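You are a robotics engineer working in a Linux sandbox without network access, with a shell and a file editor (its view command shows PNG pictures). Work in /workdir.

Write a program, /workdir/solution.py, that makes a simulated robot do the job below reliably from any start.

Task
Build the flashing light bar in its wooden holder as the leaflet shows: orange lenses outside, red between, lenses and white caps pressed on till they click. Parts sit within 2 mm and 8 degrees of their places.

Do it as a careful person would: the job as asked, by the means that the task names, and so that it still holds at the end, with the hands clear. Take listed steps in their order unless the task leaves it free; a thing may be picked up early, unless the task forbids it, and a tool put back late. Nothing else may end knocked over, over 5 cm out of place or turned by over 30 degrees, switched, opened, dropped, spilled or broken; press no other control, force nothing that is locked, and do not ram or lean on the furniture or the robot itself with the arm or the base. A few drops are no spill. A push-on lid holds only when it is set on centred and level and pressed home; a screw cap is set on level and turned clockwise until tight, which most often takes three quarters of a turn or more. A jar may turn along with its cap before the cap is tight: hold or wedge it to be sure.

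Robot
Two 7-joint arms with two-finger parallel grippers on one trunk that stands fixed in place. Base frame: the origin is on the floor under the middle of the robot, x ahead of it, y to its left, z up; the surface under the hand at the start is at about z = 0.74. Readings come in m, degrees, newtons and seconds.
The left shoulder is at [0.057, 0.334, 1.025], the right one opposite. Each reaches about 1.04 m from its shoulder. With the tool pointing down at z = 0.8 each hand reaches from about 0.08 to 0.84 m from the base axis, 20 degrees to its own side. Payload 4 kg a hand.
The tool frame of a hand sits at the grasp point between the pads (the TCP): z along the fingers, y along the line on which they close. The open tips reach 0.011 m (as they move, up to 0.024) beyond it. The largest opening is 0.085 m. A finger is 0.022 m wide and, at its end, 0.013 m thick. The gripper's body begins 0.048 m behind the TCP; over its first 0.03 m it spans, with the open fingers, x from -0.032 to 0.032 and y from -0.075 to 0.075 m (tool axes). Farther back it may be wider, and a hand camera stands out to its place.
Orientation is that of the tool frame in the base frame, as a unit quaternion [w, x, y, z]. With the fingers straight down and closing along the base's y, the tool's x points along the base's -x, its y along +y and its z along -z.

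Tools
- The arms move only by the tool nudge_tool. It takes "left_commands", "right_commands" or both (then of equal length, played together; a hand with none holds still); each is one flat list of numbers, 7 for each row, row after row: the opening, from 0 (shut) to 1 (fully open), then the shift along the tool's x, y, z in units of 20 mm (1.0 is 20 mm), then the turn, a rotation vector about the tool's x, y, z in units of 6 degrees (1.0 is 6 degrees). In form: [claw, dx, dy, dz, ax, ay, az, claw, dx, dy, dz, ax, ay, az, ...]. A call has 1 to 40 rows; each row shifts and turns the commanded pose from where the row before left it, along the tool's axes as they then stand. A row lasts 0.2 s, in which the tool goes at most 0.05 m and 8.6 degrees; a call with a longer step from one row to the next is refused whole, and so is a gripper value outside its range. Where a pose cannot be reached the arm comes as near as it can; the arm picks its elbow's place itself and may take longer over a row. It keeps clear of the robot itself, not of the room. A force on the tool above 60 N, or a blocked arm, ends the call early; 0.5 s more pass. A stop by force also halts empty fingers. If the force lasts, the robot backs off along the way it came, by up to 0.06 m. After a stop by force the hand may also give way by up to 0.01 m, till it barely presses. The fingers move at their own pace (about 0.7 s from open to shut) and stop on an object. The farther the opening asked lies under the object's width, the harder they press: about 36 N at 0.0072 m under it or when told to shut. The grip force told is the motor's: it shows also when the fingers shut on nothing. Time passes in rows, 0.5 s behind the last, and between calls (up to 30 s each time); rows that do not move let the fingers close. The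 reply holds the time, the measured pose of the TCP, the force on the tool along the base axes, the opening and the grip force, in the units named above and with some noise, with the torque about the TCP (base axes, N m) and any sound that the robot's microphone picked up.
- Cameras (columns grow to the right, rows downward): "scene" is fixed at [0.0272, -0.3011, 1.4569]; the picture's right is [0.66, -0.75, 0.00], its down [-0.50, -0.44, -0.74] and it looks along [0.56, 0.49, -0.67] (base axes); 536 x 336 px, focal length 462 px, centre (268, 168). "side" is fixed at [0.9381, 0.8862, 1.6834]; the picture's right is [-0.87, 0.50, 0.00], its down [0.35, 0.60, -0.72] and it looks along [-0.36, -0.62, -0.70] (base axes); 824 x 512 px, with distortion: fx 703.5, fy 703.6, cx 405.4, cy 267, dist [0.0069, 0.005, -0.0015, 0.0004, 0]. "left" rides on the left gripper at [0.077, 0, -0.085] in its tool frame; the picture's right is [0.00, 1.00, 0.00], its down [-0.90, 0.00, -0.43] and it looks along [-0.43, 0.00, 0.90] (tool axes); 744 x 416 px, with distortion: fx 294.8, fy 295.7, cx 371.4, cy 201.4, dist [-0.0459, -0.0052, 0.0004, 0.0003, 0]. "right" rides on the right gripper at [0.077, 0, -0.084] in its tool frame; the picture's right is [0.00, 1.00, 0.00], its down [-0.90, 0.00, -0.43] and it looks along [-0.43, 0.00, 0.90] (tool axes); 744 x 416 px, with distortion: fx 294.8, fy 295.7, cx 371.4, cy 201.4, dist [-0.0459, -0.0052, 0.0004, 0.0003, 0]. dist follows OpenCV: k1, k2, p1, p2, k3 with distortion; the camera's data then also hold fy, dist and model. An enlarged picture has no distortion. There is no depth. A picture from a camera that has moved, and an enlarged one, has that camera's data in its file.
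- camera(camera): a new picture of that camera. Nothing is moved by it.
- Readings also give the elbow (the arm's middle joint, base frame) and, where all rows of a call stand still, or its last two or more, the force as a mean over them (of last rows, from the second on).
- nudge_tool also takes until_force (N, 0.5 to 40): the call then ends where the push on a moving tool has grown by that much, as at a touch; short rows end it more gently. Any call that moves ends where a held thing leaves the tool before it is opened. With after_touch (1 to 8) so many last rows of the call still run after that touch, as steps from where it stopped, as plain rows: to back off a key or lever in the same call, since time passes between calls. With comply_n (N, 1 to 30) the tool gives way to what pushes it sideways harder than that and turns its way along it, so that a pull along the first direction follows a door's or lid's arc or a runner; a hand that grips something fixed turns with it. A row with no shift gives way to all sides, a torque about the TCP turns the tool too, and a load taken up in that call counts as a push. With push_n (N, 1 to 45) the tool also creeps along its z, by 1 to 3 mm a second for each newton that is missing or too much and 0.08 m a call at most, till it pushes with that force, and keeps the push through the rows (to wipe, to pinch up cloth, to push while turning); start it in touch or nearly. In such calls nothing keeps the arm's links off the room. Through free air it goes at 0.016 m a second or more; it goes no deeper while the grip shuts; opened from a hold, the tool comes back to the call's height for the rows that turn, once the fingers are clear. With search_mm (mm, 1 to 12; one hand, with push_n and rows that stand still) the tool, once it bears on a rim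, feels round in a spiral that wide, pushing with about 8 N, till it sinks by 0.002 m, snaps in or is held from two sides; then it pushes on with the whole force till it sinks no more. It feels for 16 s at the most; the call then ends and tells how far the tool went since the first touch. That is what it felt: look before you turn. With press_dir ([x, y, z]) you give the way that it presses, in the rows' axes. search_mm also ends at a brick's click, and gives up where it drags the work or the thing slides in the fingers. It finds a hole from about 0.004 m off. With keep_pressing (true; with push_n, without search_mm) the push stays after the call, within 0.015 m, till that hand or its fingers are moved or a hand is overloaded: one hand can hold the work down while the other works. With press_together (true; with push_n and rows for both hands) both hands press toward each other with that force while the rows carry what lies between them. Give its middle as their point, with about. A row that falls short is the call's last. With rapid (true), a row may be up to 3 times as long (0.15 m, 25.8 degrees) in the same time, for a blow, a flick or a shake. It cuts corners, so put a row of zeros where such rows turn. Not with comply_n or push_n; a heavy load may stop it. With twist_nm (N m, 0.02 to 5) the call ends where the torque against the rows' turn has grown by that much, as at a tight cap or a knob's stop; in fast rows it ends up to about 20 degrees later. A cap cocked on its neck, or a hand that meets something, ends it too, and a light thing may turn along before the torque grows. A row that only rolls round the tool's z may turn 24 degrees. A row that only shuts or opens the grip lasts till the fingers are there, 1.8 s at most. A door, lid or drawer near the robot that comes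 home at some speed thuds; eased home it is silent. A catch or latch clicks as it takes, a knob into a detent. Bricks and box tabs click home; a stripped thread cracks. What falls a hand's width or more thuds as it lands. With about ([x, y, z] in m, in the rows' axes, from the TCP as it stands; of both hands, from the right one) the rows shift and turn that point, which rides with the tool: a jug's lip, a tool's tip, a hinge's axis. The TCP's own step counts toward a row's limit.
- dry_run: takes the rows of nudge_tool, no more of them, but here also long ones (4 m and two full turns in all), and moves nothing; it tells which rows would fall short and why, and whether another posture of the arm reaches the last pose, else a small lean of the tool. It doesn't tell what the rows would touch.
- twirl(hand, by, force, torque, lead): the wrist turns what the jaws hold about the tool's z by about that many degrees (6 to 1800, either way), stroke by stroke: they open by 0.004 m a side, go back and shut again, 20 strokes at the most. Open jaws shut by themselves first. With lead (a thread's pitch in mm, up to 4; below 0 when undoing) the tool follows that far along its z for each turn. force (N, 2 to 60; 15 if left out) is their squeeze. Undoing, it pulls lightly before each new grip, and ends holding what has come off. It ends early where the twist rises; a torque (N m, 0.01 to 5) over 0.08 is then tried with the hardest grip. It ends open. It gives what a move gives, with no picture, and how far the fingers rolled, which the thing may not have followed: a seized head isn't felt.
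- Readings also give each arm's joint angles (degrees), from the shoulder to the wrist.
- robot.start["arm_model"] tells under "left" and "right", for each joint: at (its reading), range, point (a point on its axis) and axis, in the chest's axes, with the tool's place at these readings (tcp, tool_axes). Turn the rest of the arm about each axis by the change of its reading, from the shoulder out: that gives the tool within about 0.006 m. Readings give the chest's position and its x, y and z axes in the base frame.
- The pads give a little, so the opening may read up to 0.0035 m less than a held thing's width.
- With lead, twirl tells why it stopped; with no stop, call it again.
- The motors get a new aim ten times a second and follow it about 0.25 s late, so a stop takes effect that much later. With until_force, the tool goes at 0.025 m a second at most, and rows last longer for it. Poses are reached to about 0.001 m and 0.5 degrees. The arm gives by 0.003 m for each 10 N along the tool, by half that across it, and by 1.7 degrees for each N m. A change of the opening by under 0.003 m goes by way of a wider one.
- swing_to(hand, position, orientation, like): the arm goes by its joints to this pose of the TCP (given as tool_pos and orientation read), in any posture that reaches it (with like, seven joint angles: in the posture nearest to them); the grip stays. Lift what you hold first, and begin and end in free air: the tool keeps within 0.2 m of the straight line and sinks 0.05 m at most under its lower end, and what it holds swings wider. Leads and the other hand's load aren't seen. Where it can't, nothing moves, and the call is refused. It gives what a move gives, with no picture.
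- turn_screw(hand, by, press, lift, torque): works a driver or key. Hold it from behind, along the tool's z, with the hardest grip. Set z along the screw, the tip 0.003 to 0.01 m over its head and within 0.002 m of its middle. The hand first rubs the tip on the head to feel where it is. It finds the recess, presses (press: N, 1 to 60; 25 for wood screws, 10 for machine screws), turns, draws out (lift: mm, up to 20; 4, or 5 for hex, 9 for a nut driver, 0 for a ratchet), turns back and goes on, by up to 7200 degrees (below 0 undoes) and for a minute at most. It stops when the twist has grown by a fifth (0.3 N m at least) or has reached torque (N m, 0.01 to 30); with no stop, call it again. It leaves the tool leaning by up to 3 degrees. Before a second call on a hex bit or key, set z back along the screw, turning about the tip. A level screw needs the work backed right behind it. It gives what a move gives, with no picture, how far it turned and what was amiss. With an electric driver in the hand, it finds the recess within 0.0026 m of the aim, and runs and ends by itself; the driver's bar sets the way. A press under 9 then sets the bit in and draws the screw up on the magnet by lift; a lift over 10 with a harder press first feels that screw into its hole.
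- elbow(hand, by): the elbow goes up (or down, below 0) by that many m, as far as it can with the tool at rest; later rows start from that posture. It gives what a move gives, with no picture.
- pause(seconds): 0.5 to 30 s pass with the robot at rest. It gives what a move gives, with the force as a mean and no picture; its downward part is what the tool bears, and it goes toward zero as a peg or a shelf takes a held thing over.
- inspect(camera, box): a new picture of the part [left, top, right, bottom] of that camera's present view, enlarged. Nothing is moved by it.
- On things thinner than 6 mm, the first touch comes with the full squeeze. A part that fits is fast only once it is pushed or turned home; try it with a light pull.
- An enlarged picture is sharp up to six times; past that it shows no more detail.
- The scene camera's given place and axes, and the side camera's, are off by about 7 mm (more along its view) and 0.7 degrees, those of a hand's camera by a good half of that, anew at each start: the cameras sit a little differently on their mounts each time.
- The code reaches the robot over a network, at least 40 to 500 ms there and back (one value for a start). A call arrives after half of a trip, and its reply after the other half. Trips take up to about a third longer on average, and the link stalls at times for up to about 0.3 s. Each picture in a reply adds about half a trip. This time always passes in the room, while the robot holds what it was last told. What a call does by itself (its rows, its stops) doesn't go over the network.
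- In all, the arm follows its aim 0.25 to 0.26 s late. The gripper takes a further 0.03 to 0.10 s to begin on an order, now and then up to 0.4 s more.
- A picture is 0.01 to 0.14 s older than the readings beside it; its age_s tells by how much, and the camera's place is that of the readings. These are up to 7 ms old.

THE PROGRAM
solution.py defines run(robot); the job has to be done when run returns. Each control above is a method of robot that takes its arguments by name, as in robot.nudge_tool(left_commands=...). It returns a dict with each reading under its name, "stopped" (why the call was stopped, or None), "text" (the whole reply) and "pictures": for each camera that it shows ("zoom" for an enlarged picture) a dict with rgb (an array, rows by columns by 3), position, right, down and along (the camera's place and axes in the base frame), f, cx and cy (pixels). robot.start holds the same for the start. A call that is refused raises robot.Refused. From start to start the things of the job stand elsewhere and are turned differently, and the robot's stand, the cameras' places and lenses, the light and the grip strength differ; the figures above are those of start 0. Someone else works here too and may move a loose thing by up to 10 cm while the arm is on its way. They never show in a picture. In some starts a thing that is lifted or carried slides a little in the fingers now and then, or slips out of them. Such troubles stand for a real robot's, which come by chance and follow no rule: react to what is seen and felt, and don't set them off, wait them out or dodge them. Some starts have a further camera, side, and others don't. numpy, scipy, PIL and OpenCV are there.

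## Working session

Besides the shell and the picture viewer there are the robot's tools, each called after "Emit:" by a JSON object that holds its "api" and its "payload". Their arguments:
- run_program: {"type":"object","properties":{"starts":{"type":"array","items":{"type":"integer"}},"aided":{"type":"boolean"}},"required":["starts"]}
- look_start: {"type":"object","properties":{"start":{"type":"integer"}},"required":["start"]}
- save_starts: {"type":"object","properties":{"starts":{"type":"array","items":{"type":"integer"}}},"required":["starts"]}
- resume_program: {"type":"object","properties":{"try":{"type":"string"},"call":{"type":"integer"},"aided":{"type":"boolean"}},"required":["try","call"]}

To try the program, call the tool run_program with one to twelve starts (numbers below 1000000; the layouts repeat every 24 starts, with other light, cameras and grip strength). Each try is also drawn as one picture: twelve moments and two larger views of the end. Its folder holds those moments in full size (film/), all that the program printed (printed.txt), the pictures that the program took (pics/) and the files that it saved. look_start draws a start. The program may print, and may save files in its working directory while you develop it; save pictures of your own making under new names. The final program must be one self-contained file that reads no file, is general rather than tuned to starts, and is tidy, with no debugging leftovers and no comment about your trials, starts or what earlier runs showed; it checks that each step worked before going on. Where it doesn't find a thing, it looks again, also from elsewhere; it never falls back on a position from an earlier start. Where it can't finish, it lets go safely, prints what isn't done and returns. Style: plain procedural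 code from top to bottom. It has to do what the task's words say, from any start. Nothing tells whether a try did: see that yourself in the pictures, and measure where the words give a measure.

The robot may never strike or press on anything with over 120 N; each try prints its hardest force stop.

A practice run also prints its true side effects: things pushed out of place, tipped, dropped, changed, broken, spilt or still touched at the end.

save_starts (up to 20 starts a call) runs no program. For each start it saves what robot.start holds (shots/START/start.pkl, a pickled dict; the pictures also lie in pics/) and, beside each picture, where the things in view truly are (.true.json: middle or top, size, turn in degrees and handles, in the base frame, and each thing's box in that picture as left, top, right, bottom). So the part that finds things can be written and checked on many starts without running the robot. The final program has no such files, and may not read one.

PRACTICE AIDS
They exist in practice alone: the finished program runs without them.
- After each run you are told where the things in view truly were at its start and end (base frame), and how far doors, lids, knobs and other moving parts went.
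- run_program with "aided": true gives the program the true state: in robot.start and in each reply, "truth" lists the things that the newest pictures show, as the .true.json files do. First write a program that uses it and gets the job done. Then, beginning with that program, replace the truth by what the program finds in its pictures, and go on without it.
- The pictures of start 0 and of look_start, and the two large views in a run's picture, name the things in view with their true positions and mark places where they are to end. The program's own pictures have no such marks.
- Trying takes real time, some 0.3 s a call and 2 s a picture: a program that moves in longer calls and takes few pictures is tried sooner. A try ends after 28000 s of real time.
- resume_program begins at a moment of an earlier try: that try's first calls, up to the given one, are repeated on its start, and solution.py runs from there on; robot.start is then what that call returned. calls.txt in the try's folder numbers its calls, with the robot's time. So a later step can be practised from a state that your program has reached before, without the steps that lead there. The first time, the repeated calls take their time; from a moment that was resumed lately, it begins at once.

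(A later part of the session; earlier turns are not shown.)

```bash
cd /workdir && cat src/10_base.py
```

```text
"""Builds the flashing light bar: flasher boards, front cover, post caps, lenses.

Each hand first calibrates its camera on the wooden holder. Every part is then looked at from just
above, gripped, looked at again in the fingers, and set in by touch. A part that lies askew, too far
away or too close to something is first set down on free mat and gripped anew.
"""
import contextlib
import functools
import itertools

import cv2
import numpy as np
from scipy.ndimage import gaussian_filter1d, map_coordinates
from scipy.spatial.transform import Rotation

MM = 0.001
UP = np.array([0.0, 0.0, 1.0])
TABLE = 0.74
CARRY = TABLE + 0.085          # TCP height at which the fingers and their load clear the work
SIDE = {"left": 1, "right": -1}
FULL_OPENING = 85 * MM
ROW_UNITS = np.repeat([20 * MM, np.radians(6)], 3)
REACH = 0.72                   # shoulder to wrist, with the elbow still a little bent
YAW_RANGE = (-20, 280)         # of the left hand; the right one's is its mirror image
TOUCH = 4                      # N

arms = {}                      # what is known of each arm: its build, its camera, what it holds
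now = {}                       # the newest readings
work = {}                      # the holder, the rest beside it, and where other things stand
parts = []                     # the parts that have been seen


class Trouble(Exception):
    """A step did not work as planned."""


# ---------------------------------------------------------------- frames

def rotation(vector):
    return cv2.Rodrigues(np.array(vector, float))[0]


def turn(axis, degrees):
    return rotation(np.radians(degrees) * np.asarray(axis))


def heading(degrees):
    return np.array([np.cos(np.radians(degrees)), np.sin(np.radians(degrees)), 0.0])


def bearing(vector):
    return np.degrees(np.arctan2(vector[1], vector[0]))


def wrap(degrees):
    return (degrees + 180) % 360 - 180


def frame(position, axes=np.eye(3)):
    pose = np.eye(4)
    pose[:3, :3], pose[:3, 3] = axes, position
    return pose


def shifted(pose, shift):
    return frame(pose[:3, 3] + shift, pose[:3, :3])


def above(pose, mm):
    return shifted(pose, UP * mm * MM)


def ahead(pose, length):
    return shifted(pose, pose[:3, 2] * length)


def nudged(pose, change):
    """The pose moved by six numbers along and about its own axes (m, radians)."""
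    return pose @ frame(change[:3], rotation(change[3:6]))


def change_between(start, end):
    change = np.linalg.inv(start) @ end
    return np.append(change[:3, 3], Rotation.from_matrix(change[:3, :3]).as_rotvec())


def apply(pose, points):
    return np.asarray(points) @ pose[:3, :3].T + pose[:3, 3]


def distance(a, b, axes=3):
    return np.linalg.norm(a[:axes, 3] - b[:axes, 3])


def gap_to(points, point):
    return np.linalg.norm(points - point, axis=1).min()


def angle_between(a, b):
    return np.degrees(np.linalg.norm(change_between(a, b)[3:]))


def tilt_of(pose):
    return np.degrees(np.arccos(np.clip(pose[2, 2], -1, 1)))


def fingers_down(yaw, lean=0):
    """Tool axes with the fingers down, or leaning toward the heading yaw, which the camera faces."""
    return turn(UP, yaw) @ turn([0, 1, 0], 180 - lean)


# ---------------------------------------------------------------- the arms

def note(reply):
    now.update(reply, heard=reply.get("heard"))
    now["clicked"] = now.get("clicked") or "snap" in str(reply.get("heard"))
    return reply


def other_hand(hand):
    return "left" if hand == "right" else "right"


def tool_pose(hand):
    w, x, y, z = now[hand + "_orientation"]
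    return frame(now[hand + "_tool_pos"], Rotation.from_quat([x, y, z, w]).as_matrix())


def opening(hand):
    return now[hand + "_grip_width"]


def tip_reach(width):
    """How far the finger tips stand beyond the TCP at an opening."""
    return np.interp(width / MM, [0, 21, 34, 48, 64, 85], [24.2, 24.2, 23.2, 21.2, 17.8, 11]) * MM


def set_up_arms(robot):
    note(robot.start)
    chest = frame(now["chest position"], np.array(now["chest axes"]).T)
    for hand in SIDE:
        model = robot.start["arm_model"][hand]
        picture = robot.start["pictures"][hand]
        arms[hand] = {
            "shoulder": apply(chest, model["point"][1]),
            "length": np.linalg.norm(np.subtract(model["tcp"], model["point"][5])),
            "width": FULL_OPENING, "load": None, "parked": False,
            "lens": picture, "fix": np.zeros(6),
            "mount": np.linalg.inv(tool_pose(hand)) @ make_view(picture)["pose"],
        }


def stretch(hand, position, axes):
    wrist = position - axes[:3, 2] * arms[hand]["length"]
    return np.linalg.norm(wrist - arms[hand]["shoulder"], axis=-1)


def wrist_yaw(hand, axes):
    """The tool's yaw, counted along the way that this wrist can turn."""
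    level = np.cross(axes[:3, 1], UP) if abs(axes[2, 1]) < abs(axes[2, 0]) else -axes[:3, 0]
    low = sum(YAW_RANGE) / 2 - 180
    return SIDE[hand] * ((SIDE[hand] * bearing(level) - low) % 360 + low)


def can_reach(hand, position, axes):
    """Whether the hand can work at that position (or those), and hover over it."""
    turnable = YAW_RANGE[0] <= SIDE[hand] * wrist_yaw(hand, axes) <= YAW_RANGE[1]
    return turnable & (np.maximum(stretch(hand, position, axes), stretch(hand, position + UP * 0.06, axes)) < REACH)


def path(hand, start, goal, step):
    """Poses from start to goal; the wrist turns the way that it can."""
    yaws = wrist_yaw(hand, start), wrist_yaw(hand, goal)
    leans = [Rotation.from_matrix(pose[:3, :3] @ fingers_down(yaw).T).as_rotvec()
             for pose, yaw in zip((start, goal), yaws)]
    swing = abs(yaws[1] - yaws[0]) + np.degrees(np.linalg.norm(leans[1] - leans[0]))
    count = int(max(distance(start, goal) / step, swing / 7.5)) + 1
    return [frame(start[:3, 3] + (goal[:3, 3] - start[:3, 3]) * t,
                  rotation(leans[0] + (leans[1] - leans[0]) * t) @ fingers_down(yaws[0] + (yaws[1] - yaws[0]) * t))
            for t in np.arange(1, count + 1) / count]


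def play(robot, hand, poses, **options):
    """Sends the poses as rows, counted from where the hand is."""
    for first in range(0, len(poses), 40):
        steps = [tool_pose(hand)] + poses[first:first + 40]
        rows = [[arms[hand]["width"] / FULL_OPENING, *change_between(a, b).round(6) / ROW_UNITS]
                for a, b in zip(steps, steps[1:])]
        if note(robot.nudge_tool(**{hand + "_commands": np.ravel(rows).tolist()}, **options))["stopped"]:
            break


def move(robot, hand, *goals, step=40 * MM, **options):
    poses = [tool_pose(hand)]
    for goal in goals:
        poses += path(hand, poses[-1], goal, step)
    play(robot, hand, poses[1:], **options)


def feel_toward(robot, hand, *goals, step=5 * MM):
    """Moves slowly by the goals, or till a touch; tells how far the hand is from the last, along its fingers."""
    move(robot, hand, *goals, step=step, until_force=TOUCH)
    return change_between(tool_pose(hand), goals[-1])[2]


def set_fingers(robot, hand, width):
    arms[hand]["width"] = float(np.clip(width, 0, FULL_OPENING))
    play(robot, hand, [tool_pose(hand)])


def raised(pose, height=CARRY):
    return shifted(pose, UP * max(height - pose[2, 3], 0))


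def check_load(hand):
    load = arms[hand]["load"]
    if load and opening(hand) < max(load["width"] / 2, arms[hand]["width"] + 0.7 * MM):
        arms[hand]["load"] = None
        forget(load["part"])
        work["look at"] = tool_pose(hand)[:3, 3]
        raise Trouble(f"the {load['part']['name']} slipped out of the fingers")


def travel(robot, hand, goal, height=CARRY):
    """Goes up, across and down to the goal, with the other hand out of the way."""
    park(robot, other_hand(hand))
    arms[hand]["parked"] = False
    start, end = raised(tool_pose(hand), height), raised(goal, height)
    move(robot, hand, start, start, end, end, goal, goal)
    check_load(hand)
    if distance(tool_pose(hand), goal) > 12 * MM or angle_between(tool_pose(hand), goal) > 3:
        park(robot, hand)
        raise Trouble(f"the {hand} arm fell short of a pose")


def park(robot, hand, swing=False):
    """Takes the hand to its own side; by a swing, into a posture that leaves the wrist free to turn."""
    arm = arms[hand]
    if arm["parked"]:
        return
    goal = frame(arm["shoulder"] + [0.36, SIDE[hand] * 0.08, -0.02], fingers_down(SIDE[hand] * 60))
    x, y, z, w = Rotation.from_matrix(goal[:3, :3]).as_quat()
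    if not swing:
        move(robot, hand, raised(tool_pose(hand), CARRY + 0.06), goal)
    try:
        note(robot.swing_to(hand=hand, position=goal[:3, 3].tolist(), orientation=[w, x, y, z],
                            like=[-25, 15, -20, 105, 5, 60, 100]))
    except robot.Refused:
        move(robot, hand, goal)
    arm["parked"] = True


# ---------------------------------------------------------------- cameras

def make_view(picture):
    axes = np.stack([picture["right"], picture["down"], picture["along"]], axis=1)
    told = frame(picture["position"], Rotation.from_matrix(axes).as_matrix())
    return dict(picture, told=told, pose=told)


def project(view, points, pose=None):
    """Pixel places (column, row) of points in the base frame."""
    pose = view["pose"] if pose is None else pose
    local = (np.asarray(points) - pose[:3, 3]) @ pose[:3, :3]
    depth = np.maximum(local[..., 2], 1e-3)
    x, y = local[..., 0] / depth, local[..., 1] / depth
    if "dist" in view:
        k1, k2, p1, p2, k3 = view["dist"]
        r2 = np.minimum(x * x + y * y, 3.0)
        k = 1 + r2 * (k1 + r2 * (k2 + r2 * k3))
        x, y = (x * k + 2 * p1 * x * y + p2 * (r2 + 2 * x * x),
                y * k + 2 * p2 * x * y + p1 * (r2 + 2 * y * y))
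    return np.stack([view["f"] * x + view["cx"] - 0.5,
                     view.get("fy", view["f"]) * y + view["cy"] - 0.5], axis=-1)


def look(robot, hand, points=None, margin=10):
    """A picture of the hand's camera, enlarged on the points if any are given."""
    arm = arms[hand]
    if points is None:
        picture = note(robot.camera(camera=hand))["pictures"][hand]
    else:
        pixels = project(arm["lens"], points, nudged(tool_pose(hand) @ arm["mount"], arm["fix"]))
        size = np.array(arm["lens"]["rgb"].shape[1::-1])
        span = size * np.clip(max((np.ptp(pixels, axis=0) + 2 * margin) / size), 1 / 6, 0.85)
        corner = np.clip((pixels.min(0) + pixels.max(0) - span) / 2, 0, size - span)
        box = [int(v) for v in (*corner, *(corner + span))]
        picture = note(robot.inspect(camera=hand, box=box))["pictures"]["zoom"]
    carried = tool_pose(hand) @ arm["mount"]
    return dict(make_view(picture), carried=carried, pose=nudged(carried, arm["fix"]),
                tool=tool_pose(hand), opening=opening(hand))


def view_from(robot, hand, target, yaw, away, lean=0):
    """Takes the camera to where it sees the target from that far away, clear of the fingers."""
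    across = heading(bearing(target - arms[hand]["shoulder"]) - 90)
    sight = arms[hand]["mount"][:3, 3] + away * np.array([-0.26, 0, 0.966])
    for degrees in range(lean, 60, 2):
        axes = turn(across, degrees) @ fingers_down(SIDE[hand] * yaw)
        if stretch(hand, target - axes @ sight, axes) < REACH:
            break
    travel(robot, hand, frame(target - axes @ sight, axes))
```

```bash
cd /workdir && cat src/30_finding.py src/40_stock.py
```

```text
# ---------------------------------------------------------------- the things and how they are found

POCKETS = (-72, -24, 24, 72)   # along the bar, in mm like all measures of the things
POSTS = (-104, 104)
ROUND = ("cap", "lens")
HOLDER = block(255.2, 80.4, 1.2, 6.9)
PLATE = block(225.2, 52.2, 9.2, 12.8)
SHAPES = {
    "rest": block(230, 40, 0, 3),
    "flasher": block(34, 21, 0, 6),
    "cover": block(225.2, 52, 0.4, 14.9),
    "cap": lathe((15, 0), (15, 11), (9, 14.1)),
    "lens": lathe((30, 0), (38.5, 4), (38.5, 14.5), (32.4, 16.5), (8, 20)),
}
OUTLINES = {kind: [shape] for kind, shape in SHAPES.items()}
OUTLINES["cover"] = [block(225.2, 51.6, 15.6, 15.6), block(225.2, 52, 0.4, 15.6)]   # its sides may mirror the mat
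LOOKS = {                      # the tone that it has most of, at least how much, and the grid of the search in mm
    "cover": (black, -3.1, 4), "cap": (white, 2.75, 1), "lens": (warm, 0.55, 2), "rest": (white, 2.85, 4),
}
OVERTURNED = turn([1, 0, 0], 180)
ROUND_ATTITUDES = [np.eye(3), OVERTURNED] + [turn(heading(way), 90) for way in range(0, 360, 45)]
FALLEN_ATTITUDES = {
    "cap": ROUND_ATTITUDES, "lens": ROUND_ATTITUDES, "cover": [turn([1, 0, 0], tilt) for tilt in (0, 16, -16)],
}
COIN_CELL = lathe((19, 0), (19, 2))
CHIP = np.array([-3.55, -1.15, 5.5]) * MM
BOARD_MARKS = (                # middle, size, turn, height over the board, darkness
    *((-14.53, 2.6 - 2.1 * i, 1.4, 1.4, 0, 0, 0.7) for i in range(4)),
    *((11.62, 2.65 - 2.1 * i, 1.4, 1.4, 0, 0, 0.7) for i in range(4)),
    *((-9.37 + 1.9 * i, 3.57, 1.4, 1.4, 0, 0, 0.7) for i in range(4)),
    *((1.82 + 1.9 * i, 3.43, 1.4, 1.4, 0, 0, 0.7) for i in range(2)),
    *((3.3 + 1.9 * i, -7.88, 1.4, 1.4, 0, 0, 0.7) for i in range(3)),
    *((x, y, 1.5, 1.5, 0, 0, 0.35) for x, y in ((-13.45, -5.95), (3, 8), (10.5, -1), (1.4, -7.7), (9.4, -7.8))),
    *((x, y, 0.7, 0.7, 0, 0, 0.6) for x, y in ((0, 2), (2, 2), (6, 2), (0, -2), (-8, -4), (14, -4))),
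    *((15.15, y, 1.9, 3.8, 0, 0, 0.25) for y in (4.2, -0.6, -5.35)),
    *((15.15, y, 1.2, 2.9, 0, 0.5, -0.25) for y in (4.2, -0.6, -5.35)),
    (-11.5, -1.35, 1.2, 2.6, 0, 0.2, 0.6), (3.4, 0.6, 1.2, 2.6, 0, 0.2, 0.6), (5.65, -4.35, 1.3, 2.7, 0, 0.3, 0.45),
    (10.2, 7.35, 2.4, 1.5, 30, 0.5, 1.1), (7.55, 5.2, 2.4, 1.5, 30, 0.5, 1.1), (-8.55, -7.25, 3.2, 1.7, 30, 0.5, 1.1),
    (-3.55, -1.15, 4.5, 7.4, 0, 0.3, 0.35), (-3.55, -1.15, 5.6, 4.2, 0, 0.7, 1.0),
)
BOARD_ATTITUDES = np.array([turn(heading(way), tilt) @ turn(UP, yaw) for yaw in range(0, 360, 12)
                            for tilt, ways in ((0, 1), (22, 6), (44, 10)) for way in np.arange(ways) * 360 / ways])


def lowest(kind, pose):
    return apply(pose, SHAPES[kind])[:, 2].min()


def centre(kind, pose):
    return apply(pose, UP * SHAPES[kind][:, 2].max() / 2)


def best_first(fits):
    return sorted(fits, key=lambda fit: -fit[1])


def on_grid(view, image, xs, ys, z):
    """The image as seen from above on a level plane; rows run along x."""
    points = np.stack(np.broadcast_arrays(xs[:, None], ys[None, :], z), axis=-1)
    return sample(image, project(view, points))


def disc(radius):
    return cv2.getStructuringElement(cv2.MORPH_ELLIPSE, (2 * radius + 1,) * 2)


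def matches(view, tone, layers, middle, half, pixel, yaws=(0,), least=0.5):
    """Poses, best first, at which the picture seen from above looks like the layers' footprints."""
    outer = layers[0][0]
    rim = int(min(outer[:, 1].max() * 0.7, 12 * MM) / pixel)
    radius = int(np.linalg.norm(outer[:, :2], axis=1).max() / pixel) + rim + 1
    xs, ys = (middle[i] + pixel * np.arange(-int(half[i] / pixel) - radius, half[i] / pixel + radius) for i in (0, 1))
    image = on_grid(view, cv2.GaussianBlur(channel(view, tone), (0, 0), 1.0), xs, ys, middle[2] + outer[:, 2].mean())
    known, image = np.float32(np.isfinite(image)), np.nan_to_num(image)
    scores = []
    for yaw in yaws:
        pattern = np.zeros((2 * radius + 1,) * 2, np.float32)
        for corners, value in layers:
            flat = np.round((corners @ turn(UP, yaw).T)[:, 1::-1] / pixel + radius).astype(np.int32)
            cv2.fillConvexPoly(pattern, cv2.convexHull(flat), value)
        weight = cv2.dilate(np.float32(pattern > 0), disc(rim + 1))
        weight /= weight.sum()
        share = np.maximum(cv2.filter2D(known, -1, weight), 0.1)
        i, ii, p, pp, ip = (cv2.filter2D(a, -1, weight * b) / share for a, b in (
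            (image, 1), (image ** 2, 1), (known, pattern), (known, pattern ** 2), (image, pattern)))
        scores.append((ip - i * p) / np.sqrt((abs(ii - i * i) + 0.002) * (abs(pp - p * p) + 0.002)) * share ** 0.4)
    best = np.max(scores, axis=0)
    peaks = np.argwhere((best > least) & (best == cv2.dilate(best, disc(rim + 1))))
    peaks = [(i, j) for i, j in peaks if radius <= i < len(xs) - radius and radius <= j < len(ys) - radius]
    return [frame([xs[i], ys[j], middle[2]], turn(UP, yaws[np.argmax([score[i, j] for score in scores])]))
            for i, j in sorted(peaks, key=lambda peak: -best[peak])[:60]]


def band_pass(image, blur):
    return np.tanh((cv2.GaussianBlur(image, (0, 0), blur) - cv2.GaussianBlur(image, (0, 0), 2.5 * blur)) / 0.15)


@functools.cache
def board_print(blur):
    """Points on a flasher's face, and the detail that a picture with that blur (mm) shows there."""
    x, y = np.meshgrid(np.arange(-17, 17, 0.1), np.arange(-10, 10, 0.1))
    darkness, z = np.zeros_like(x), np.zeros_like(x)
    for cx, cy, length, width, angle, height, strength in BOARD_MARKS:
        local = ((x - cx) + 1j * (y - cy)) * np.exp(-1j * np.radians(angle))
        outside = np.maximum(abs(local.real) - length / 2, abs(local.imag) - width / 2)
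        darkness[outside < 0] = strength
        z[outside < 0.6 + height] = height
        if length == 1.4:
            darkness[outside < -0.3] = -0.2
    step = (slice(None, None, round(10 * blur)),) * 2
    x, y, z, detail = x[step], y[step], z[step], band_pass(darkness, 10 * blur)[step]
    keep = (abs(x) < 16.4 - blur) & (abs(y) < 9.3 - blur) & (abs(x) + abs(y) < 22.5 - blur)
    keep &= ~((y > 5.2 - blur) & (x < 1.6))                      # the metal parts there glare
    if blur < 0.4:                                               # only the flat print is exact
        keep &= (z == 0) & (abs(detail) > 0.15)
    detail = detail[keep] - detail[keep].mean()
    return np.stack([x, y, z + 4.8], axis=-1)[keep] * MM, detail / np.linalg.norm(detail)


def pixels_per_mm(view, pose):
    return view["f"] * MM / distance(view["pose"], pose)


def print_misses(view, pose, blur):
    """A function that tells, for poses near this one, how the picture differs from the board's print."""
    points, detail = board_print(blur)
    key = max(round(blur * pixels_per_mm(view, pose) * 2) / 2, 0.5)
    if key not in view:
        view[key] = band_pass(-np.log(view["rgb"].astype(np.float32).mean(-1) + 10), key)

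    def misses(poses):
        world = points @ np.swapaxes(poses[..., :3, :3], -1, -2) + poses[..., None, :3, 3]
        seen = np.nan_to_num(sample(view[key], project(view, world)))
        seen -= seen.mean(axis=-1, keepdims=True)
        return seen / (np.linalg.norm(seen, axis=-1, keepdims=True) + 1e-6) - detail
    return misses


def fit_print(view, pose, freedom, blurs):
    """Moves a flasher's pose till its print fits; gives the pose and the correlation."""
    units, change = in_units(freedom), np.zeros(6)
    for blur in blurs:
        misses = print_misses(view, pose, blur)
        change = solve(lambda x: misses(nudged(pose, x * units)) * 20, change)
    fitted = nudged(pose, change * units)
    return fitted, 1 - (print_misses(view, pose, max(blurs[-1], 0.5))(fitted) ** 2).sum() / 2


def flasher_at(view, chip):
    """The best pose for a flasher whose chip may show at this point, and how well it fits."""
    poses = np.tile(np.eye(4), (len(BOARD_ATTITUDES), 1, 1))
    poses[:, :3, :3], poses[:, :3, 3] = BOARD_ATTITUDES, chip - BOARD_ATTITUDES @ CHIP
    scores = 1 - (print_misses(view, poses[0], 1.0)(poses) ** 2).sum(axis=1) / 2
    best = [i for i in np.argsort(-scores)[:5] if scores[i] > 0.53]
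    rough = [fit_print(view, poses[i], (4, 4, 8, 25, 25, 15), (1.0,)) for i in best]
    fine = [fit_print(view, pose, (3, 3, 8, 15, 15, 8), (0.5, 0.25)) for pose, score in rough if score > 0.65]
    return max(fine, key=lambda fit: fit[1], default=(poses[0], 0))


def face_up(view, kind, pose):
    """Whether the upper face of a round part is its top: a lens's has rings, a cap's has no hole."""
    z = SHAPES[kind][:, 2].max() / MM * (pose[2, 2] > 0)
    rings = np.array([lathe((diameter, z - diameter / 10 * (pose[2, 2] > 0))) for diameter in np.arange(0, 24, 0.5)])
    shades = sample(np.log(view["rgb"].mean(-1) + 10), project(view, apply(pose, rings)))
    if kind == "cap":
        return np.median(shades[:8]) > np.median(shades[20]) - 0.3
    return np.median(np.std(gaussian_filter1d(shades, 1, axis=0) - gaussian_filter1d(shades, 6, axis=0), axis=0)) > 0.02


def fit_lying(view, kind, place, outline, attitude, loose):
    """Fits the outline of a thing that has this attitude at a place of the table, or loosely so anywhere above it."""
    tone, least, pixel = LOOKS[kind]
    body, span = SHAPES[kind] @ attitude.T, 2 + 2 * pixel
    inner = frame(-(body.max(0) + body.min(0)) / 2, attitude)
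    pose = shifted(place, UP * np.ptp(body[:, 2]) / 2)
    sight = view["pose"][:3, 3] - pose[:3, 3]
    pose = shifted(pose, sight / sight[2] * 12 * MM * loose)
    freedom = (10, 10, 12, 20, 20, 20) if loose else (span, span, 0.3, 0.2, 0.2, 4 + 16 * (attitude[2, 2] < 0.5))
    pose, score = fit_outline([view], pose, apply(inner, outline), tone, freedom, span)
    inside = project(view, apply(pose, apply(inner, OUTLINES[kind][0]) * 0.8))
    toned = sample(channel(view, tone), inside) > least
    if kind == "cover":                                          # the grey back plate has the same outline
        toned &= sample(view["rgb"].max(-1).astype(np.float32), inside) < 112
    return pose @ inner, score * (toned.mean() >= 0.5 and -6 * MM < lowest(kind, pose @ inner) - place[2, 3] < 42 * MM)


def thing_at(view, kind, place, fallen):
    """The best pose for a thing that may show at this place, and how well it fits."""
    fits, ways, attitudes = [(place, 0)], [False], FALLEN_ATTITUDES[kind] if fallen else [np.eye(3)]
    if fallen and gap_to(obstacles(kinds=["cover"]), place[:3, 3]) < SHAPES[kind][:, 0].max() + 12 * MM:
        ways.append(True)
    for loose, attitude, outline in itertools.product(ways, attitudes, OUTLINES[kind]):
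        pose, score = fit_lying(view, kind, place, outline, attitude, loose)
        if kind not in ROUND or abs(pose[2, 2]) < 0.7 or face_up(view, kind, pose) == (pose[2, 2] > 0):
            fits.append((pose, score - 0.08 * loose - 0.04 * (abs(pose[2, 2]) < 0.7 or outline is not OUTLINES[kind][0])))
        if fits[-1][1] > 0.92:
            break
    return max(fits, key=lambda fit: fit[1])


def flasher_backs(view, middle, half):
    """Poses and scores of flashers that lie face down, on the table or the holder: a dark cell between two pale ends."""
    layers = [(SHAPES["flasher"], 1), (COIN_CELL, 0)]
    for level in (middle, middle + UP * 18 * MM):
        for place in matches(view, white, layers, level, half, MM, range(0, 180, 6), 0.35):
            rough = above(place @ frame([0, 0, 0], OVERTURNED), 6)
            pose, score = fit_outline([view], rough, block(34, 21, 3.6, 4.8), white, (4, 4, 0.1, 0, 0, 8), 4)
            *ends, cell = (np.median(sample(channel(view, white), project(view, apply(pose, points)))) for points in (
                block(3, 8, 3.6, 3.6, -13.5), block(3, 8, 3.6, 3.6, 13.5), COIN_CELL * 0.75))
            if score > 0.48 and min(ends) > max(cell + 0.2, 2.8):
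                yield pose, score * 0.66


def find(view, kind, middle, half, fallen=False):
    """Poses and scores of the things of that kind that stand in the view about a point, or have fallen there."""
    if kind == "flasher":
        chips = matches(view, dark, [(lathe((6, CHIP[2] / MM)), 1)], middle, half, 0.7 * MM)
        fits = [fit for fit in (flasher_at(view, chip[:3, 3] + UP * CHIP[2]) for chip in chips) if fit[1] > 0.66]
        return best_first(fits + (list(flasher_backs(view, middle, half)) if fallen else []))
    tone, least, pixel = LOOKS[kind]
    corners, fits = OUTLINES[kind][0], []
    yaws, likeness = [0] if kind in ROUND else range(-180, 0, 6), 0.35 if fallen and kind == "cover" else 0.5
    layers = [(corners, 1)] + [(lathe((31, 0)) + [x * MM, 0, 0], 0) for x in POCKETS if kind == "cover"]
    top = 0.8 * (corners * [1, 1, 0] + corners.max(0) * UP)
    for place in matches(view, tone, layers, middle, half, pixel * MM, yaws, likeness):
        inside = sample(channel(view, tone), project(view, apply(place, top)))
        if (inside > least).mean() >= 0.4 and all(distance(place, other) > 12 * MM for other, _ in fits):
            fit = thing_at(view, kind, place, fallen)
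            if fit[1] > (0.58 if fallen and kind != "cap" else 0.7):
                fits.append(fit)
    return best_first(fits)


def name_of(view, kind, pose):
    if kind != "lens":
        return kind
    pixels = project(view, centre(kind, pose) + lathe((8, 4), (16, 4)))
    red, green = (np.nanmedian(sample(view["rgb"][..., i].astype(np.float32), pixels)) for i in (0, 1))
    return "orange lens" if green > 0.35 * red else "red lens"


def holder_in(view, middle, half):
    """The holder's rough pose, with its x axis toward the right of one who reads the leaflet, or None."""
    found = matches(view, warm, [(HOLDER, 1), (PLATE, 0.35)], middle, half, 6 * MM, range(-180, 0, 6), 0.6)
    return found[0] if found else None


def calibrate(views, holder, source, height_freedom):
    """Finds how the camera sits on the hand and where the holder is, from views of the holder."""
    units = np.append(in_units((5, 5, 5, 0.5, 0.5, 0.5)), in_units((10, 10, height_freedom, 0, 0, 3)))
    change = np.zeros(12)

    def misses(x):
        fix, pose = nudged(np.eye(4), (x * units)[:6]), nudged(holder, (x * units)[6:])
        return np.concatenate([edge_misses(view[source] @ fix, pose, edges) for view, edges in seen])
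    for reach in (16, 10, 6, 3, 2, 2):
        fix, pose = (change * units)[:6], nudged(holder, (change * units)[6:])
        for view in views:
            view["pose"] = nudged(view[source], fix)
        seen = [(view, find_edges(view, pose, corners, tone, reach * MM))
                for view in views for corners, tone in ((HOLDER, warm), (PLATE, cool))[:1 + (reach < 5)]]
        change = solve(lambda x: misses(x) * 5 / reach, change)
    score = (abs(misses(change)) < 0.6).sum() / max(sum(edges[2] for view, edges in seen), 400)
    return (change * units)[:6], nudged(holder, (change * units)[6:]), score


# ---------------------------------------------------------------- what lies where

STEPS = (                      # the leaflet's order: each part's name, place along the bar and height
    [("flasher", x, 14) for x in POCKETS],
    [("cover", 0, 14)],
    [("cap", x, 30) for x in POSTS],
    [(colour + " lens", x, 24.3) for colour, x in zip(("orange", "red", "red", "orange"), POCKETS)],
)
KINDS = ("cover", "lens", "cap", "flasher")
TILES = {"right": ((0.1, -0.11), (-0.1, -0.11)), "left": ((-0.1, 0.19), (0.1, 0.19))}
TILE = (0.125, 0.19)           # half the sides of the patch that is searched in a wide view, and of that about a seat
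NEAR = (0.008, 0.008)
CALIBRATION_VIEWS = (          # the hand's yaw, the point looked at along and across the bar, the distance, the lean
    (250, 50, 0, 0.22, 0), (180, 0, 25, 0.15, 0), (90, -50, 0, 0.22, 0), (0, 0, -25, 0.15, 0), (10, 0, 0, 0.21, 28),
)
CELL = 2 * MM                  # of the map of the table, which has the holder in its middle
MAP_HALF = 250


def slab(length, width, *heights, x=0, y=0):
    """Points all over level rectangles, from measures in mm."""
    xs, ys = (np.linspace(-size / 2, size / 2, int(size / 2) + 2) for size in (length, width))
    return np.stack(np.meshgrid(xs + x, ys + y, heights), axis=-1).reshape(-1, 3) * MM


SURFACES = {
    "holder": np.vstack([
        slab(256, 80, 8), slab(226, 52, 14),
        *(slab(*size, x=x) for x in POSTS for size in ((38, 73, 13), (6, 6, 38))),
        *(slab(2.5, 27, 22, x=x + end) for x in POCKETS for end in (-19, 19)),
        *(slab(8, 2.5, 22, x=x + end, y=y) for x in POCKETS for end in (-16, 16) for y in (-12.3, 12.3))]),
    "rest": np.vstack([slab(230, 40, 3), slab(206, 12, 12)]),
    "flasher": np.vstack([slab(34, 16, 2, 4.8), slab(29, 21, 2, 4.8)]),
    "cover": slab(226, 52, 0, 16),
    "cap": np.vstack([SHAPES["cap"], lathe((15, 4), (15, 8))]),
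    "lens": np.vstack([SHAPES["lens"], lathe((38.5, 9), (22, 19))]),
}


def middle_of_work():
    return work["holder"][:3, 3]


def on_table(point):
    return np.append(point[:2], middle_of_work()[2])


def loose_parts():
    return [part for part in parts if not part.get("seat")]


def on_the_mat(part):
    return tilt_of(part["pose"]) < 5 and part["pose"][2, 3] < TABLE + 6 * MM


def laid_flat(kind, pose):
    return frame(on_table(centre(kind, pose)), turn(UP, bearing(pose[:, 1]) - 90))


def obstacles(skipped=None, kinds=KINDS):
    """Points on everything known that a hand could meet."""
    things = [("holder", work["holder"])] + [("rest", pose) for pose, _ in work["rests"][:1]]
    things += [(part["kind"], part["pose"]) for part in parts if part is not skipped and part["kind"] in kinds]
    return np.vstack([apply(pose, SURFACES[kind]) for kind, pose in things])


def cells(points):
    index = np.clip(np.round((points - middle_of_work())[..., :2] / CELL) + MAP_HALF, 0, 2 * MAP_HALF).astype(int)
    return index[..., 0], index[..., 1]


def covered(points, margin):
    area = np.zeros((2 * MAP_HALF + 1,) * 2, np.uint8)
    area[cells(points)] = 1
    return cv2.dilate(area, disc(round(margin / CELL))) > 0


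def matlike(rgb):
    return (rgb[..., 1:].max(-1) - rgb[..., 0]) / (rgb.sum(-1) + 30)


def bare_mat(view):
    """The map of where the view shows bare mat."""
    x, y, z = middle_of_work()
    span = CELL * np.arange(-MAP_HALF, MAP_HALF + 1)
    return on_grid(view, cv2.blur(channel(view, matlike), (3, 3)), x + span, y + span, z) > 0.06


def clutter():
    """Where unknown things stand, or the mats end."""
    return cv2.morphologyEx(np.uint8(~work["bare"]), cv2.MORPH_OPEN, disc(4)) > 0


def settled(view, pose):
    """A flasher's pose with what the table tells about it, if it lies on the table."""
    sight = pose[:3, 3] - view["pose"][:3, 3]
    level = frame(apply(pose, [0, 0, 5 * MM]) - UP * 5 * MM, turn(UP, bearing(pose[:, 0])))
    pose = level if tilt_of(pose) < 5 else pose
    gap = lowest("flasher", pose) - middle_of_work()[2]
    return shifted(pose, sight * gap / -sight[2]) if gap < 1.6 * MM else pose


def belongs(kind, pose, fallen):
    """Whether a thing seen can be a part: it lies on the table or on something known, and is no look-alike."""
    point = centre(kind, pose)
    grounded = lowest(kind, pose) < middle_of_work()[2] + (5 if kind == "flasher" else 12) * MM
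    borne = gap_to(obstacles(kinds=KINDS[:3]), point) < 15 * MM + SHAPES[kind][:, 2].max() / 2
    over = obstacles(kinds=["cover"]) - point
    buried = kind in ROUND and over[np.linalg.norm(over[:, :2], axis=1) < 3 * MM, 2].max(initial=0) > 4 * MM
    plate = apply(np.linalg.inv(pose) @ work["holder"], slab(226, 52, 14)) / MM
    buried |= kind == "cover" and plate[(abs(plate[:, :2]) < [100, 20]).all(axis=1), 2].max(initial=0) > 10
    foreign = fallen and kind != "lens" and tilt_of(pose) > 45 and clutter()[cells(point)]
    return point[0] < middle_of_work()[0] + 0.25 and (grounded or borne) and not (buried or foreign)


def take_stock(view, kind, middle, half, fallen=False):
    """Brings the list of loose parts of a kind up to date for what the view shows about a point."""
    seen = []
    for pose, score in find(view, kind, middle, half, fallen):
        pose = settled(view, pose) if kind == "flasher" else pose
        taken = [part for part in parts if part.get("seat") and part["kind"] == kind] + seen
        if not belongs(kind, pose, fallen) or any(same_place(kind, pose, part["pose"]) for part in taken):
            continue
        known = [part for part in loose_parts() if part["kind"] == kind and same_place(kind, pose, part["pose"])]
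        part = known[0] if known else {"kind": kind, "failed": [], "laid": [], "score": 0}
        score *= pixels_per_mm(view, pose)
        if known and distance(pose, part["pose"]) > 6 * MM:
            part.update(failed=[], score=0)
        if score > part["score"] or half != TILE:
            part.update(name=name_of(view, kind, pose), pose=pose, score=score)
        if not known:
            parts.append(part)
        seen.append(part)
    return seen


def same_place(kind, a, b):
    least = 0.12 if kind == "cover" else 1.8 * SHAPES[kind][:, 1].max()
    return np.linalg.norm((centre(kind, a) - centre(kind, b))[:2]) < least


def forget(part):
    parts[:] = [other for other in parts if other is not part]


def survey(robot, hand, target, yaw=0):
    view_from(robot, hand, target, yaw, 0.3)
    return look(robot, hand, target + block(230, 360, 0, 0), 0)


def find_holder(robot):
    """The holder's rough pose, from the pictures of the start or else from views all over the table."""
    for picture in sorted(robot.start["pictures"].values(), key=lambda picture: picture["position"][2]):
        yield holder_in(make_view(picture), np.array([0.6, 0, TABLE]), (0.3, 0.5))
    for hand in SIDE:
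        for x in (0.6, 0.45):
            target = np.array([x, SIDE[hand] * 0.15, TABLE])
            view_from(robot, hand, target, 0, 0.35)
            yield holder_in(look(robot, hand), target, (0.25, 0.35))


def learn_holder(robot, hand, rough):
    """Looks at the holder from all sides, to learn where it is and how the camera sits on the hand."""
    views = []
    for yaw, along, across, away, lean in CALIBRATION_VIEWS:
        view_from(robot, hand, apply(rough, np.array([SIDE[hand] * along, across, 10]) * MM), yaw, away, lean)
        views.append(look(robot, hand, apply(rough, block(280, 104, 0, 14))))
    guesses = [rough] + [holder_in(view, rough[:3, 3], (0.05, 0.05)) for view in views[::2]]
    fits = [calibrate(views, guess, "told", 2) for guess in guesses if guess is not None]
    holder = max(fits, key=lambda fit: fit[2])[1]                # the told camera poses give the height best,
    fix, holder, score = calibrate(views, holder, "carried", 0)  # those from the arm's readings the place
    if score > 0.77:
        arms[hand]["fix"] = fix
        work["holder"] = nudged(holder, change_between(holder, work.get("holder", holder)) / 2)
    return score > 0.77


def get_to_know(robot):
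    """Calibrates both hands on the holder, and lists the parts around it."""
    if not any(rough is not None and learn_holder(robot, "right", rough) for rough in find_holder(robot)):
        raise Trouble("the wooden holder was not found")
    views = []
    for hand, tiles in TILES.items():
        if hand == "left" and not any(learn_holder(robot, hand, work["holder"]) for _ in range(2)):
            raise Trouble("the left camera could not be calibrated")
        views += [(survey(robot, hand, target), target) for target in (middle_of_work() + [x, y, 0] for x, y in tiles)]
    work["rests"] = best_first(fit for view, target in views for fit in find(view, "rest", target, TILE))
    for kind, (view, target) in itertools.product(KINDS, views):
        take_stock(view, kind, target, TILE)
    work["bare"] = covered(obstacles(), 10 * MM) | np.any([bare_mat(view) for view, _ in views], axis=0)


def search(robot, kind, found):
    """Looks where something went amiss, and then all around the holder till found() holds."""
    amiss = [work.pop("look at")] if "look at" in work else []
    spots = [middle_of_work() + [x, y, 0] for tiles in TILES.values() for x, y in tiles]
    spots += [middle_of_work() + [x, y, 0] for x in (-0.08, 0.1) for y in (-0.25, 0.3)]
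    for count, (yaw, spot) in enumerate(itertools.product((0, 180, 90), amiss + spots)):
        if count < len(amiss) or not found():
            view = survey(robot, "left" if spot[1] > 0 else "right", on_table(spot), yaw)
            take_stock(view, kind, on_table(spot), TILE, fallen=True)
```

```bash
cd /workdir && cat src/20_outline.py; ls runs | tail -5; ls runs/033; cat mk.sh; cat t11.py t15.py
```

```text
# ---------------------------------------------------------------- outlines in pictures

def warm(rgb):
    return (rgb[..., 0] - rgb[..., 2]) / (rgb[..., 0] + rgb[..., 2] + 16)


def cool(rgb):
    return -warm(rgb)


def colourful(rgb):
    return np.ptp(rgb, axis=-1) / (rgb.max(-1) + rgb.min(-1) + 16)


def dark(rgb):
    return -0.6 * np.log(rgb.max(-1) + 24)


def black(rgb):
    """Dark and without colour; shadows on the mat, however deep, don't count."""
    return dark(np.maximum(rgb, 110)) - colourful(rgb)


def white(rgb):
    return -dark(rgb) - 1.5 * colourful(rgb)


def block(length, width, low, high, x=0, y=0):
    """Corners of a box, from its measures in mm."""
    return np.array([[x + i * length / 2, y + j * width / 2, z] for i in (-1, 1) for j in (-1, 1)
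                     for z in (low, high)]) * MM


def lathe(*rings):
    """Corners of a round thing, from (diameter, height) pairs in mm."""
    return np.array([heading(angle) * diameter / 2 + UP * z for diameter, z in rings
                     for angle in range(0, 360, 10)]) * MM


def finger_corners(width, side):
    """Corners of one finger in the tool's frame, from its tip up to its knuckle."""
    levels = ((0, 11, 0, 13), (18, 11, 0, 15), (36, 12, 0, 22), (56, 18, -4, 36))
    return np.array([[x * half * MM, side * (width / 2 + y * MM), tip_reach(width) - back * MM]
                     for back, half, *faces in levels for x in (-1, 1) for y in faces])


def hidden(view):
    """The part of a hand camera's picture that the fingers cover."""
    if "hidden" not in view:
        view["hidden"] = np.zeros(view["rgb"].shape[:2], np.float32)
        for side in (-1, 1) if "tool" in view else ():
            corners = finger_corners(view["opening"], side)
            hull = cv2.convexHull(project(view, apply(view["tool"], corners)).astype(np.int32))
            cv2.fillConvexPoly(view["hidden"], hull, 1)
            cv2.polylines(view["hidden"], [hull], True, 1, int(view["f"] / 30))
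    return view["hidden"]


def sample(image, pixels):
    return map_coordinates(image, [pixels[..., 1], pixels[..., 0]], order=1, cval=np.nan)


def channel(view, tone):
    if tone not in view:
        view[tone] = tone(view["rgb"].astype(np.float32))
        view[tone][hidden(view) > 0] = np.nan
    return view[tone]


def silhouette(view, pose, corners, count=120):
    """Points along a convex thing's outline as the camera sees it, and their outward directions."""
    local = apply(np.linalg.inv(view["pose"]) @ pose, corners)
    flat = (local[:, :2] / np.maximum(local[:, 2:], 1e-3)).astype(np.float32)
    ring = cv2.convexHull(flat * 1000, returnPoints=False)[:, 0]
    ring = corners[np.append(ring, ring[0])]
    steps = np.diff(ring, axis=0)
    lengths = np.append(0, np.cumsum(np.linalg.norm(steps, axis=1)))
    places = (np.arange(count) + 0.5) / count * lengths[-1]
    side = np.searchsorted(lengths, places) - 1
    points = ring[side] + steps[side] * ((places - lengths[side]) / np.diff(lengths)[side])[:, None]
    outward = np.cross(steps[side], points - apply(np.linalg.inv(pose), view["pose"][:3, 3]))
    return points, outward / np.linalg.norm(outward, axis=1, keepdims=True)


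def find_edges(view, pose, corners, tone, span):
    """Searches across the outline for the step in tone: outline points, planes seen, share seen."""
    points, outward = silhouette(view, pose, corners)
    eye = apply(np.linalg.inv(pose), view["pose"][:3, 3])
    along = np.cross(points - eye, outward)
    along /= np.linalg.norm(along, axis=1, keepdims=True)
    offsets, spacing = np.linspace(-span, span, 49, retstep=True)
    lines = points[:, None] + outward[:, None] * offsets[:, None]
    profiles = np.mean([sample(channel(view, tone), project(view, apply(pose, lines + along[:, None] * d)))
                        for d in np.linspace(-0.6, 0.6, 5) * MM], axis=0)
    blur = max(np.linalg.norm(eye) / view["f"] / spacing, 1.5)
    steps = -gaussian_filter1d(profiles, blur, axis=1, order=1) * blur * 2.5
    visible = np.isfinite(steps).all(axis=1)
    steps[~visible] = 0
    peak = np.clip(steps.argmax(axis=1), 1, len(offsets) - 2)
    before, best, after = (steps[np.arange(len(peak)), peak + i] for i in (-1, 0, 1))
    found = (best > 0.05) & (best >= before) & (best >= after)
    offset = offsets[peak] + spacing / 2 * (before - after) / np.minimum(before - 2 * best + after, -1e-9)
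    planes = np.cross(along, points + outward * offset[:, None] - eye) @ pose[:3, :3].T @ view["pose"][:3, :3]
    planes /= np.linalg.norm(planes, axis=1, keepdims=True)
    return points[found], planes[found], visible.sum()


def edge_misses(camera, pose, edges):
    """How far, in mm, the outline points lie from the planes in which they were seen."""
    points, planes, _ = edges
    return (apply(np.linalg.inv(camera) @ pose, points) * planes).sum(axis=1) / MM


def solve(misses, change, rounds=8):
    """The change, in units of its expected size, that best removes the misses; big ones count little."""
    unit = np.eye(len(change))
    for _ in range(rounds):
        values = misses(change)
        slopes = np.array([misses(change + 0.004 * nudge) - values for nudge in unit]) / 0.004
        weighted = slopes / (1 + values ** 2)
        step = np.linalg.solve(weighted @ slopes.T + unit, weighted @ values + change)
        change = min((change - step * size for size in (0.5, 1, 2, 4)),
                     key=lambda x: x @ x + np.log1p(misses(x) ** 2).sum())
        if abs(step).max() < 0.004:
            break
    return change


def in_units(freedom):
    return np.append(np.multiply(freedom[:3], MM), np.radians(freedom[3:]))


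def fit_outline(views, pose, corners, tone, freedom, span):
    """Moves the pose till its outline fits; freedom is how far off it may be (mm, degrees)."""
    units, change = in_units(freedom), np.zeros(6)

    def misses(x):
        return np.concatenate([edge_misses(view["pose"], nudged(pose, x * units), edges) for view, edges in seen])
    for reach in (span, (span + 2) / 2, 2, 2):
        seen = [(view, find_edges(view, nudged(pose, change * units), corners, tone, reach * MM)) for view in views]
        change = solve(lambda x: misses(x) * 5 / reach, change)
    visible = sum(edges[2] for view, edges in seen)
    return nudged(pose, change * units), (abs(misses(change)) < 0.6).sum() / max(visible, 90)
033_start13
033_start14
033_start15
033_start16
033_start17
#!/bin/bash
cd /workdir
if [ "$1" = final ]; then cat src/*.py > solution.py; else cat src/*.py dbg/90_debug.py $@ > solution.py; fi
python -c "import ast;ast.parse(open('solution.py').read())" && wc -l solution.py
from dev import *
from scipy.optimize import linprog
from multiprocessing import Pool
g=load_src(); globals().update({k:g[k] for k in 'frame turn UP MM apply slab SURFACES lathe rotation tilt_of bearing'.split()})
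S=pickle.load(open('shots/2/start.pkl','rb'))
class R: start=S
g['set_up_arms'](R)
W=pickle.load(open('runs/028_start74/work.pkl','rb')); g['work'].update(W); H=W['holder']
Hm=np.zeros((700,400)); 
def box(l,w,h,x=0,y=0): 
    s=Hm[int(350+2*(x-l/2)):int(350+2*(x+l/2))+1,int(200+2*(y-w/2)):int(200+2*(y+w/2))+1]; s[:]=np.maximum(s,h)
box(256,80,8); box(226,52,14)
for x in (-104,104): box(38,73,13,x); box(6,6,38,x)
for x in (-72,-24,24,72):
    for e in (-1,1):
        box(2.5,27,22,x+19*e)
        for y in (-12.3,12.3): box(8,2.5,22,x+16*e,y)
B=np.vstack([np.stack(np.meshgrid(np.linspace(-17,17,35),np.linspace(-10.5,10.5,22),[3.6]),-1).reshape(-1,3),lathe((20,0),(15,0),(10,0),(5,0))/MM])
def rest(x,y,yaw):
    P=B@turn(UP,yaw).T; h=Hm[np.int32(350+2*(P[:,0]+x)),np.int32(200+2*(P[:,1]+y))]
    r=linprog([1,0,0],A_ub=-np.c_[np.ones(len(P)),P[:,:2]],b_ub=P[:,2]-h,bounds=[(0,60),(-.7,.7),(-.7,.7)]); z,a,b=r.x
    n=np.array([-a,-b,1]); n/=np.linalg.norm(n); ax=np.cross(UP,n)
    return frame(np.array([x,y,z])*MM,rotation(ax/max(np.linalg.norm(ax),1e-9)*np.arccos(n[2]))@turn(UP,yaw))
seats=[{'name':'flasher','place':frame([x*MM,0,14*MM]),'part':None} for x in (-72,-24)]
def one(k):
    rng=np.random.default_rng(k); x,y,yaw=-24+rng.uniform(-24,24),rng.uniform(-25,25),rng.uniform(-90,90)*(1 if k%2 else .5)
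    p=rest(x,y,yaw); part={'kind':'flasher','name':'flasher','pose':H@p,'failed':[],'laid':[]}
    g['parts'][:]=[part]; t=time.time(); plan=g['plan_grip'](part,seats); t=time.time()-t
    if plan: 
        L=np.linalg.inv(part['pose'])@plan['pose']
    return k,x,y,yaw,p[2,3]/MM,tilt_of(p),plan and (round(plan['cost']),round(bearing(L[:,1])),round(180-tilt_of(plan['pose'])),round(plan['width']/MM)),t
if __name__=='__main__':
    with Pool(os.cpu_count()) as P: R_=P.map(one,range(int(sys.argv[1])))
    bad=[r for r in R_ if not r[6]]
    print(len(bad),'of',len(R_),'no plan; time',np.mean([r[-1] for r in R_]),max(r[-1] for r in R_))
    for r in bad[:25]: print('%d x%.0f y%.0f yaw%.0f z%.1f t%.0f'%(r[0],r[1]+24,*r[2:6]))
    pickle.dump(R_,open('tmp/t11.pkl','wb'))
from dev import *
g=load_src(); globals().update({k:g[k] for k in 'frame turn UP MM apply fingers_down can_reach bearing'.split()})
class R: start=pickle.load(open('shots/2/start.pkl','rb'))
g['set_up_arms'](R); print(g['arms']['left']['length'],g['arms']['left']['shoulder'])
for lean in (0,15,22,29,38,45,55):
    print(lean,[max([x for x in np.arange(.5,1.1,.005) if can_reach('left',np.array([x,y,.767]),fingers_down(yaw,lean))] or [0]).round(3) for y in (0,.15,.3) for yaw in (0,-15)])ls: cannot access 'runs/033': No such file or directory
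```

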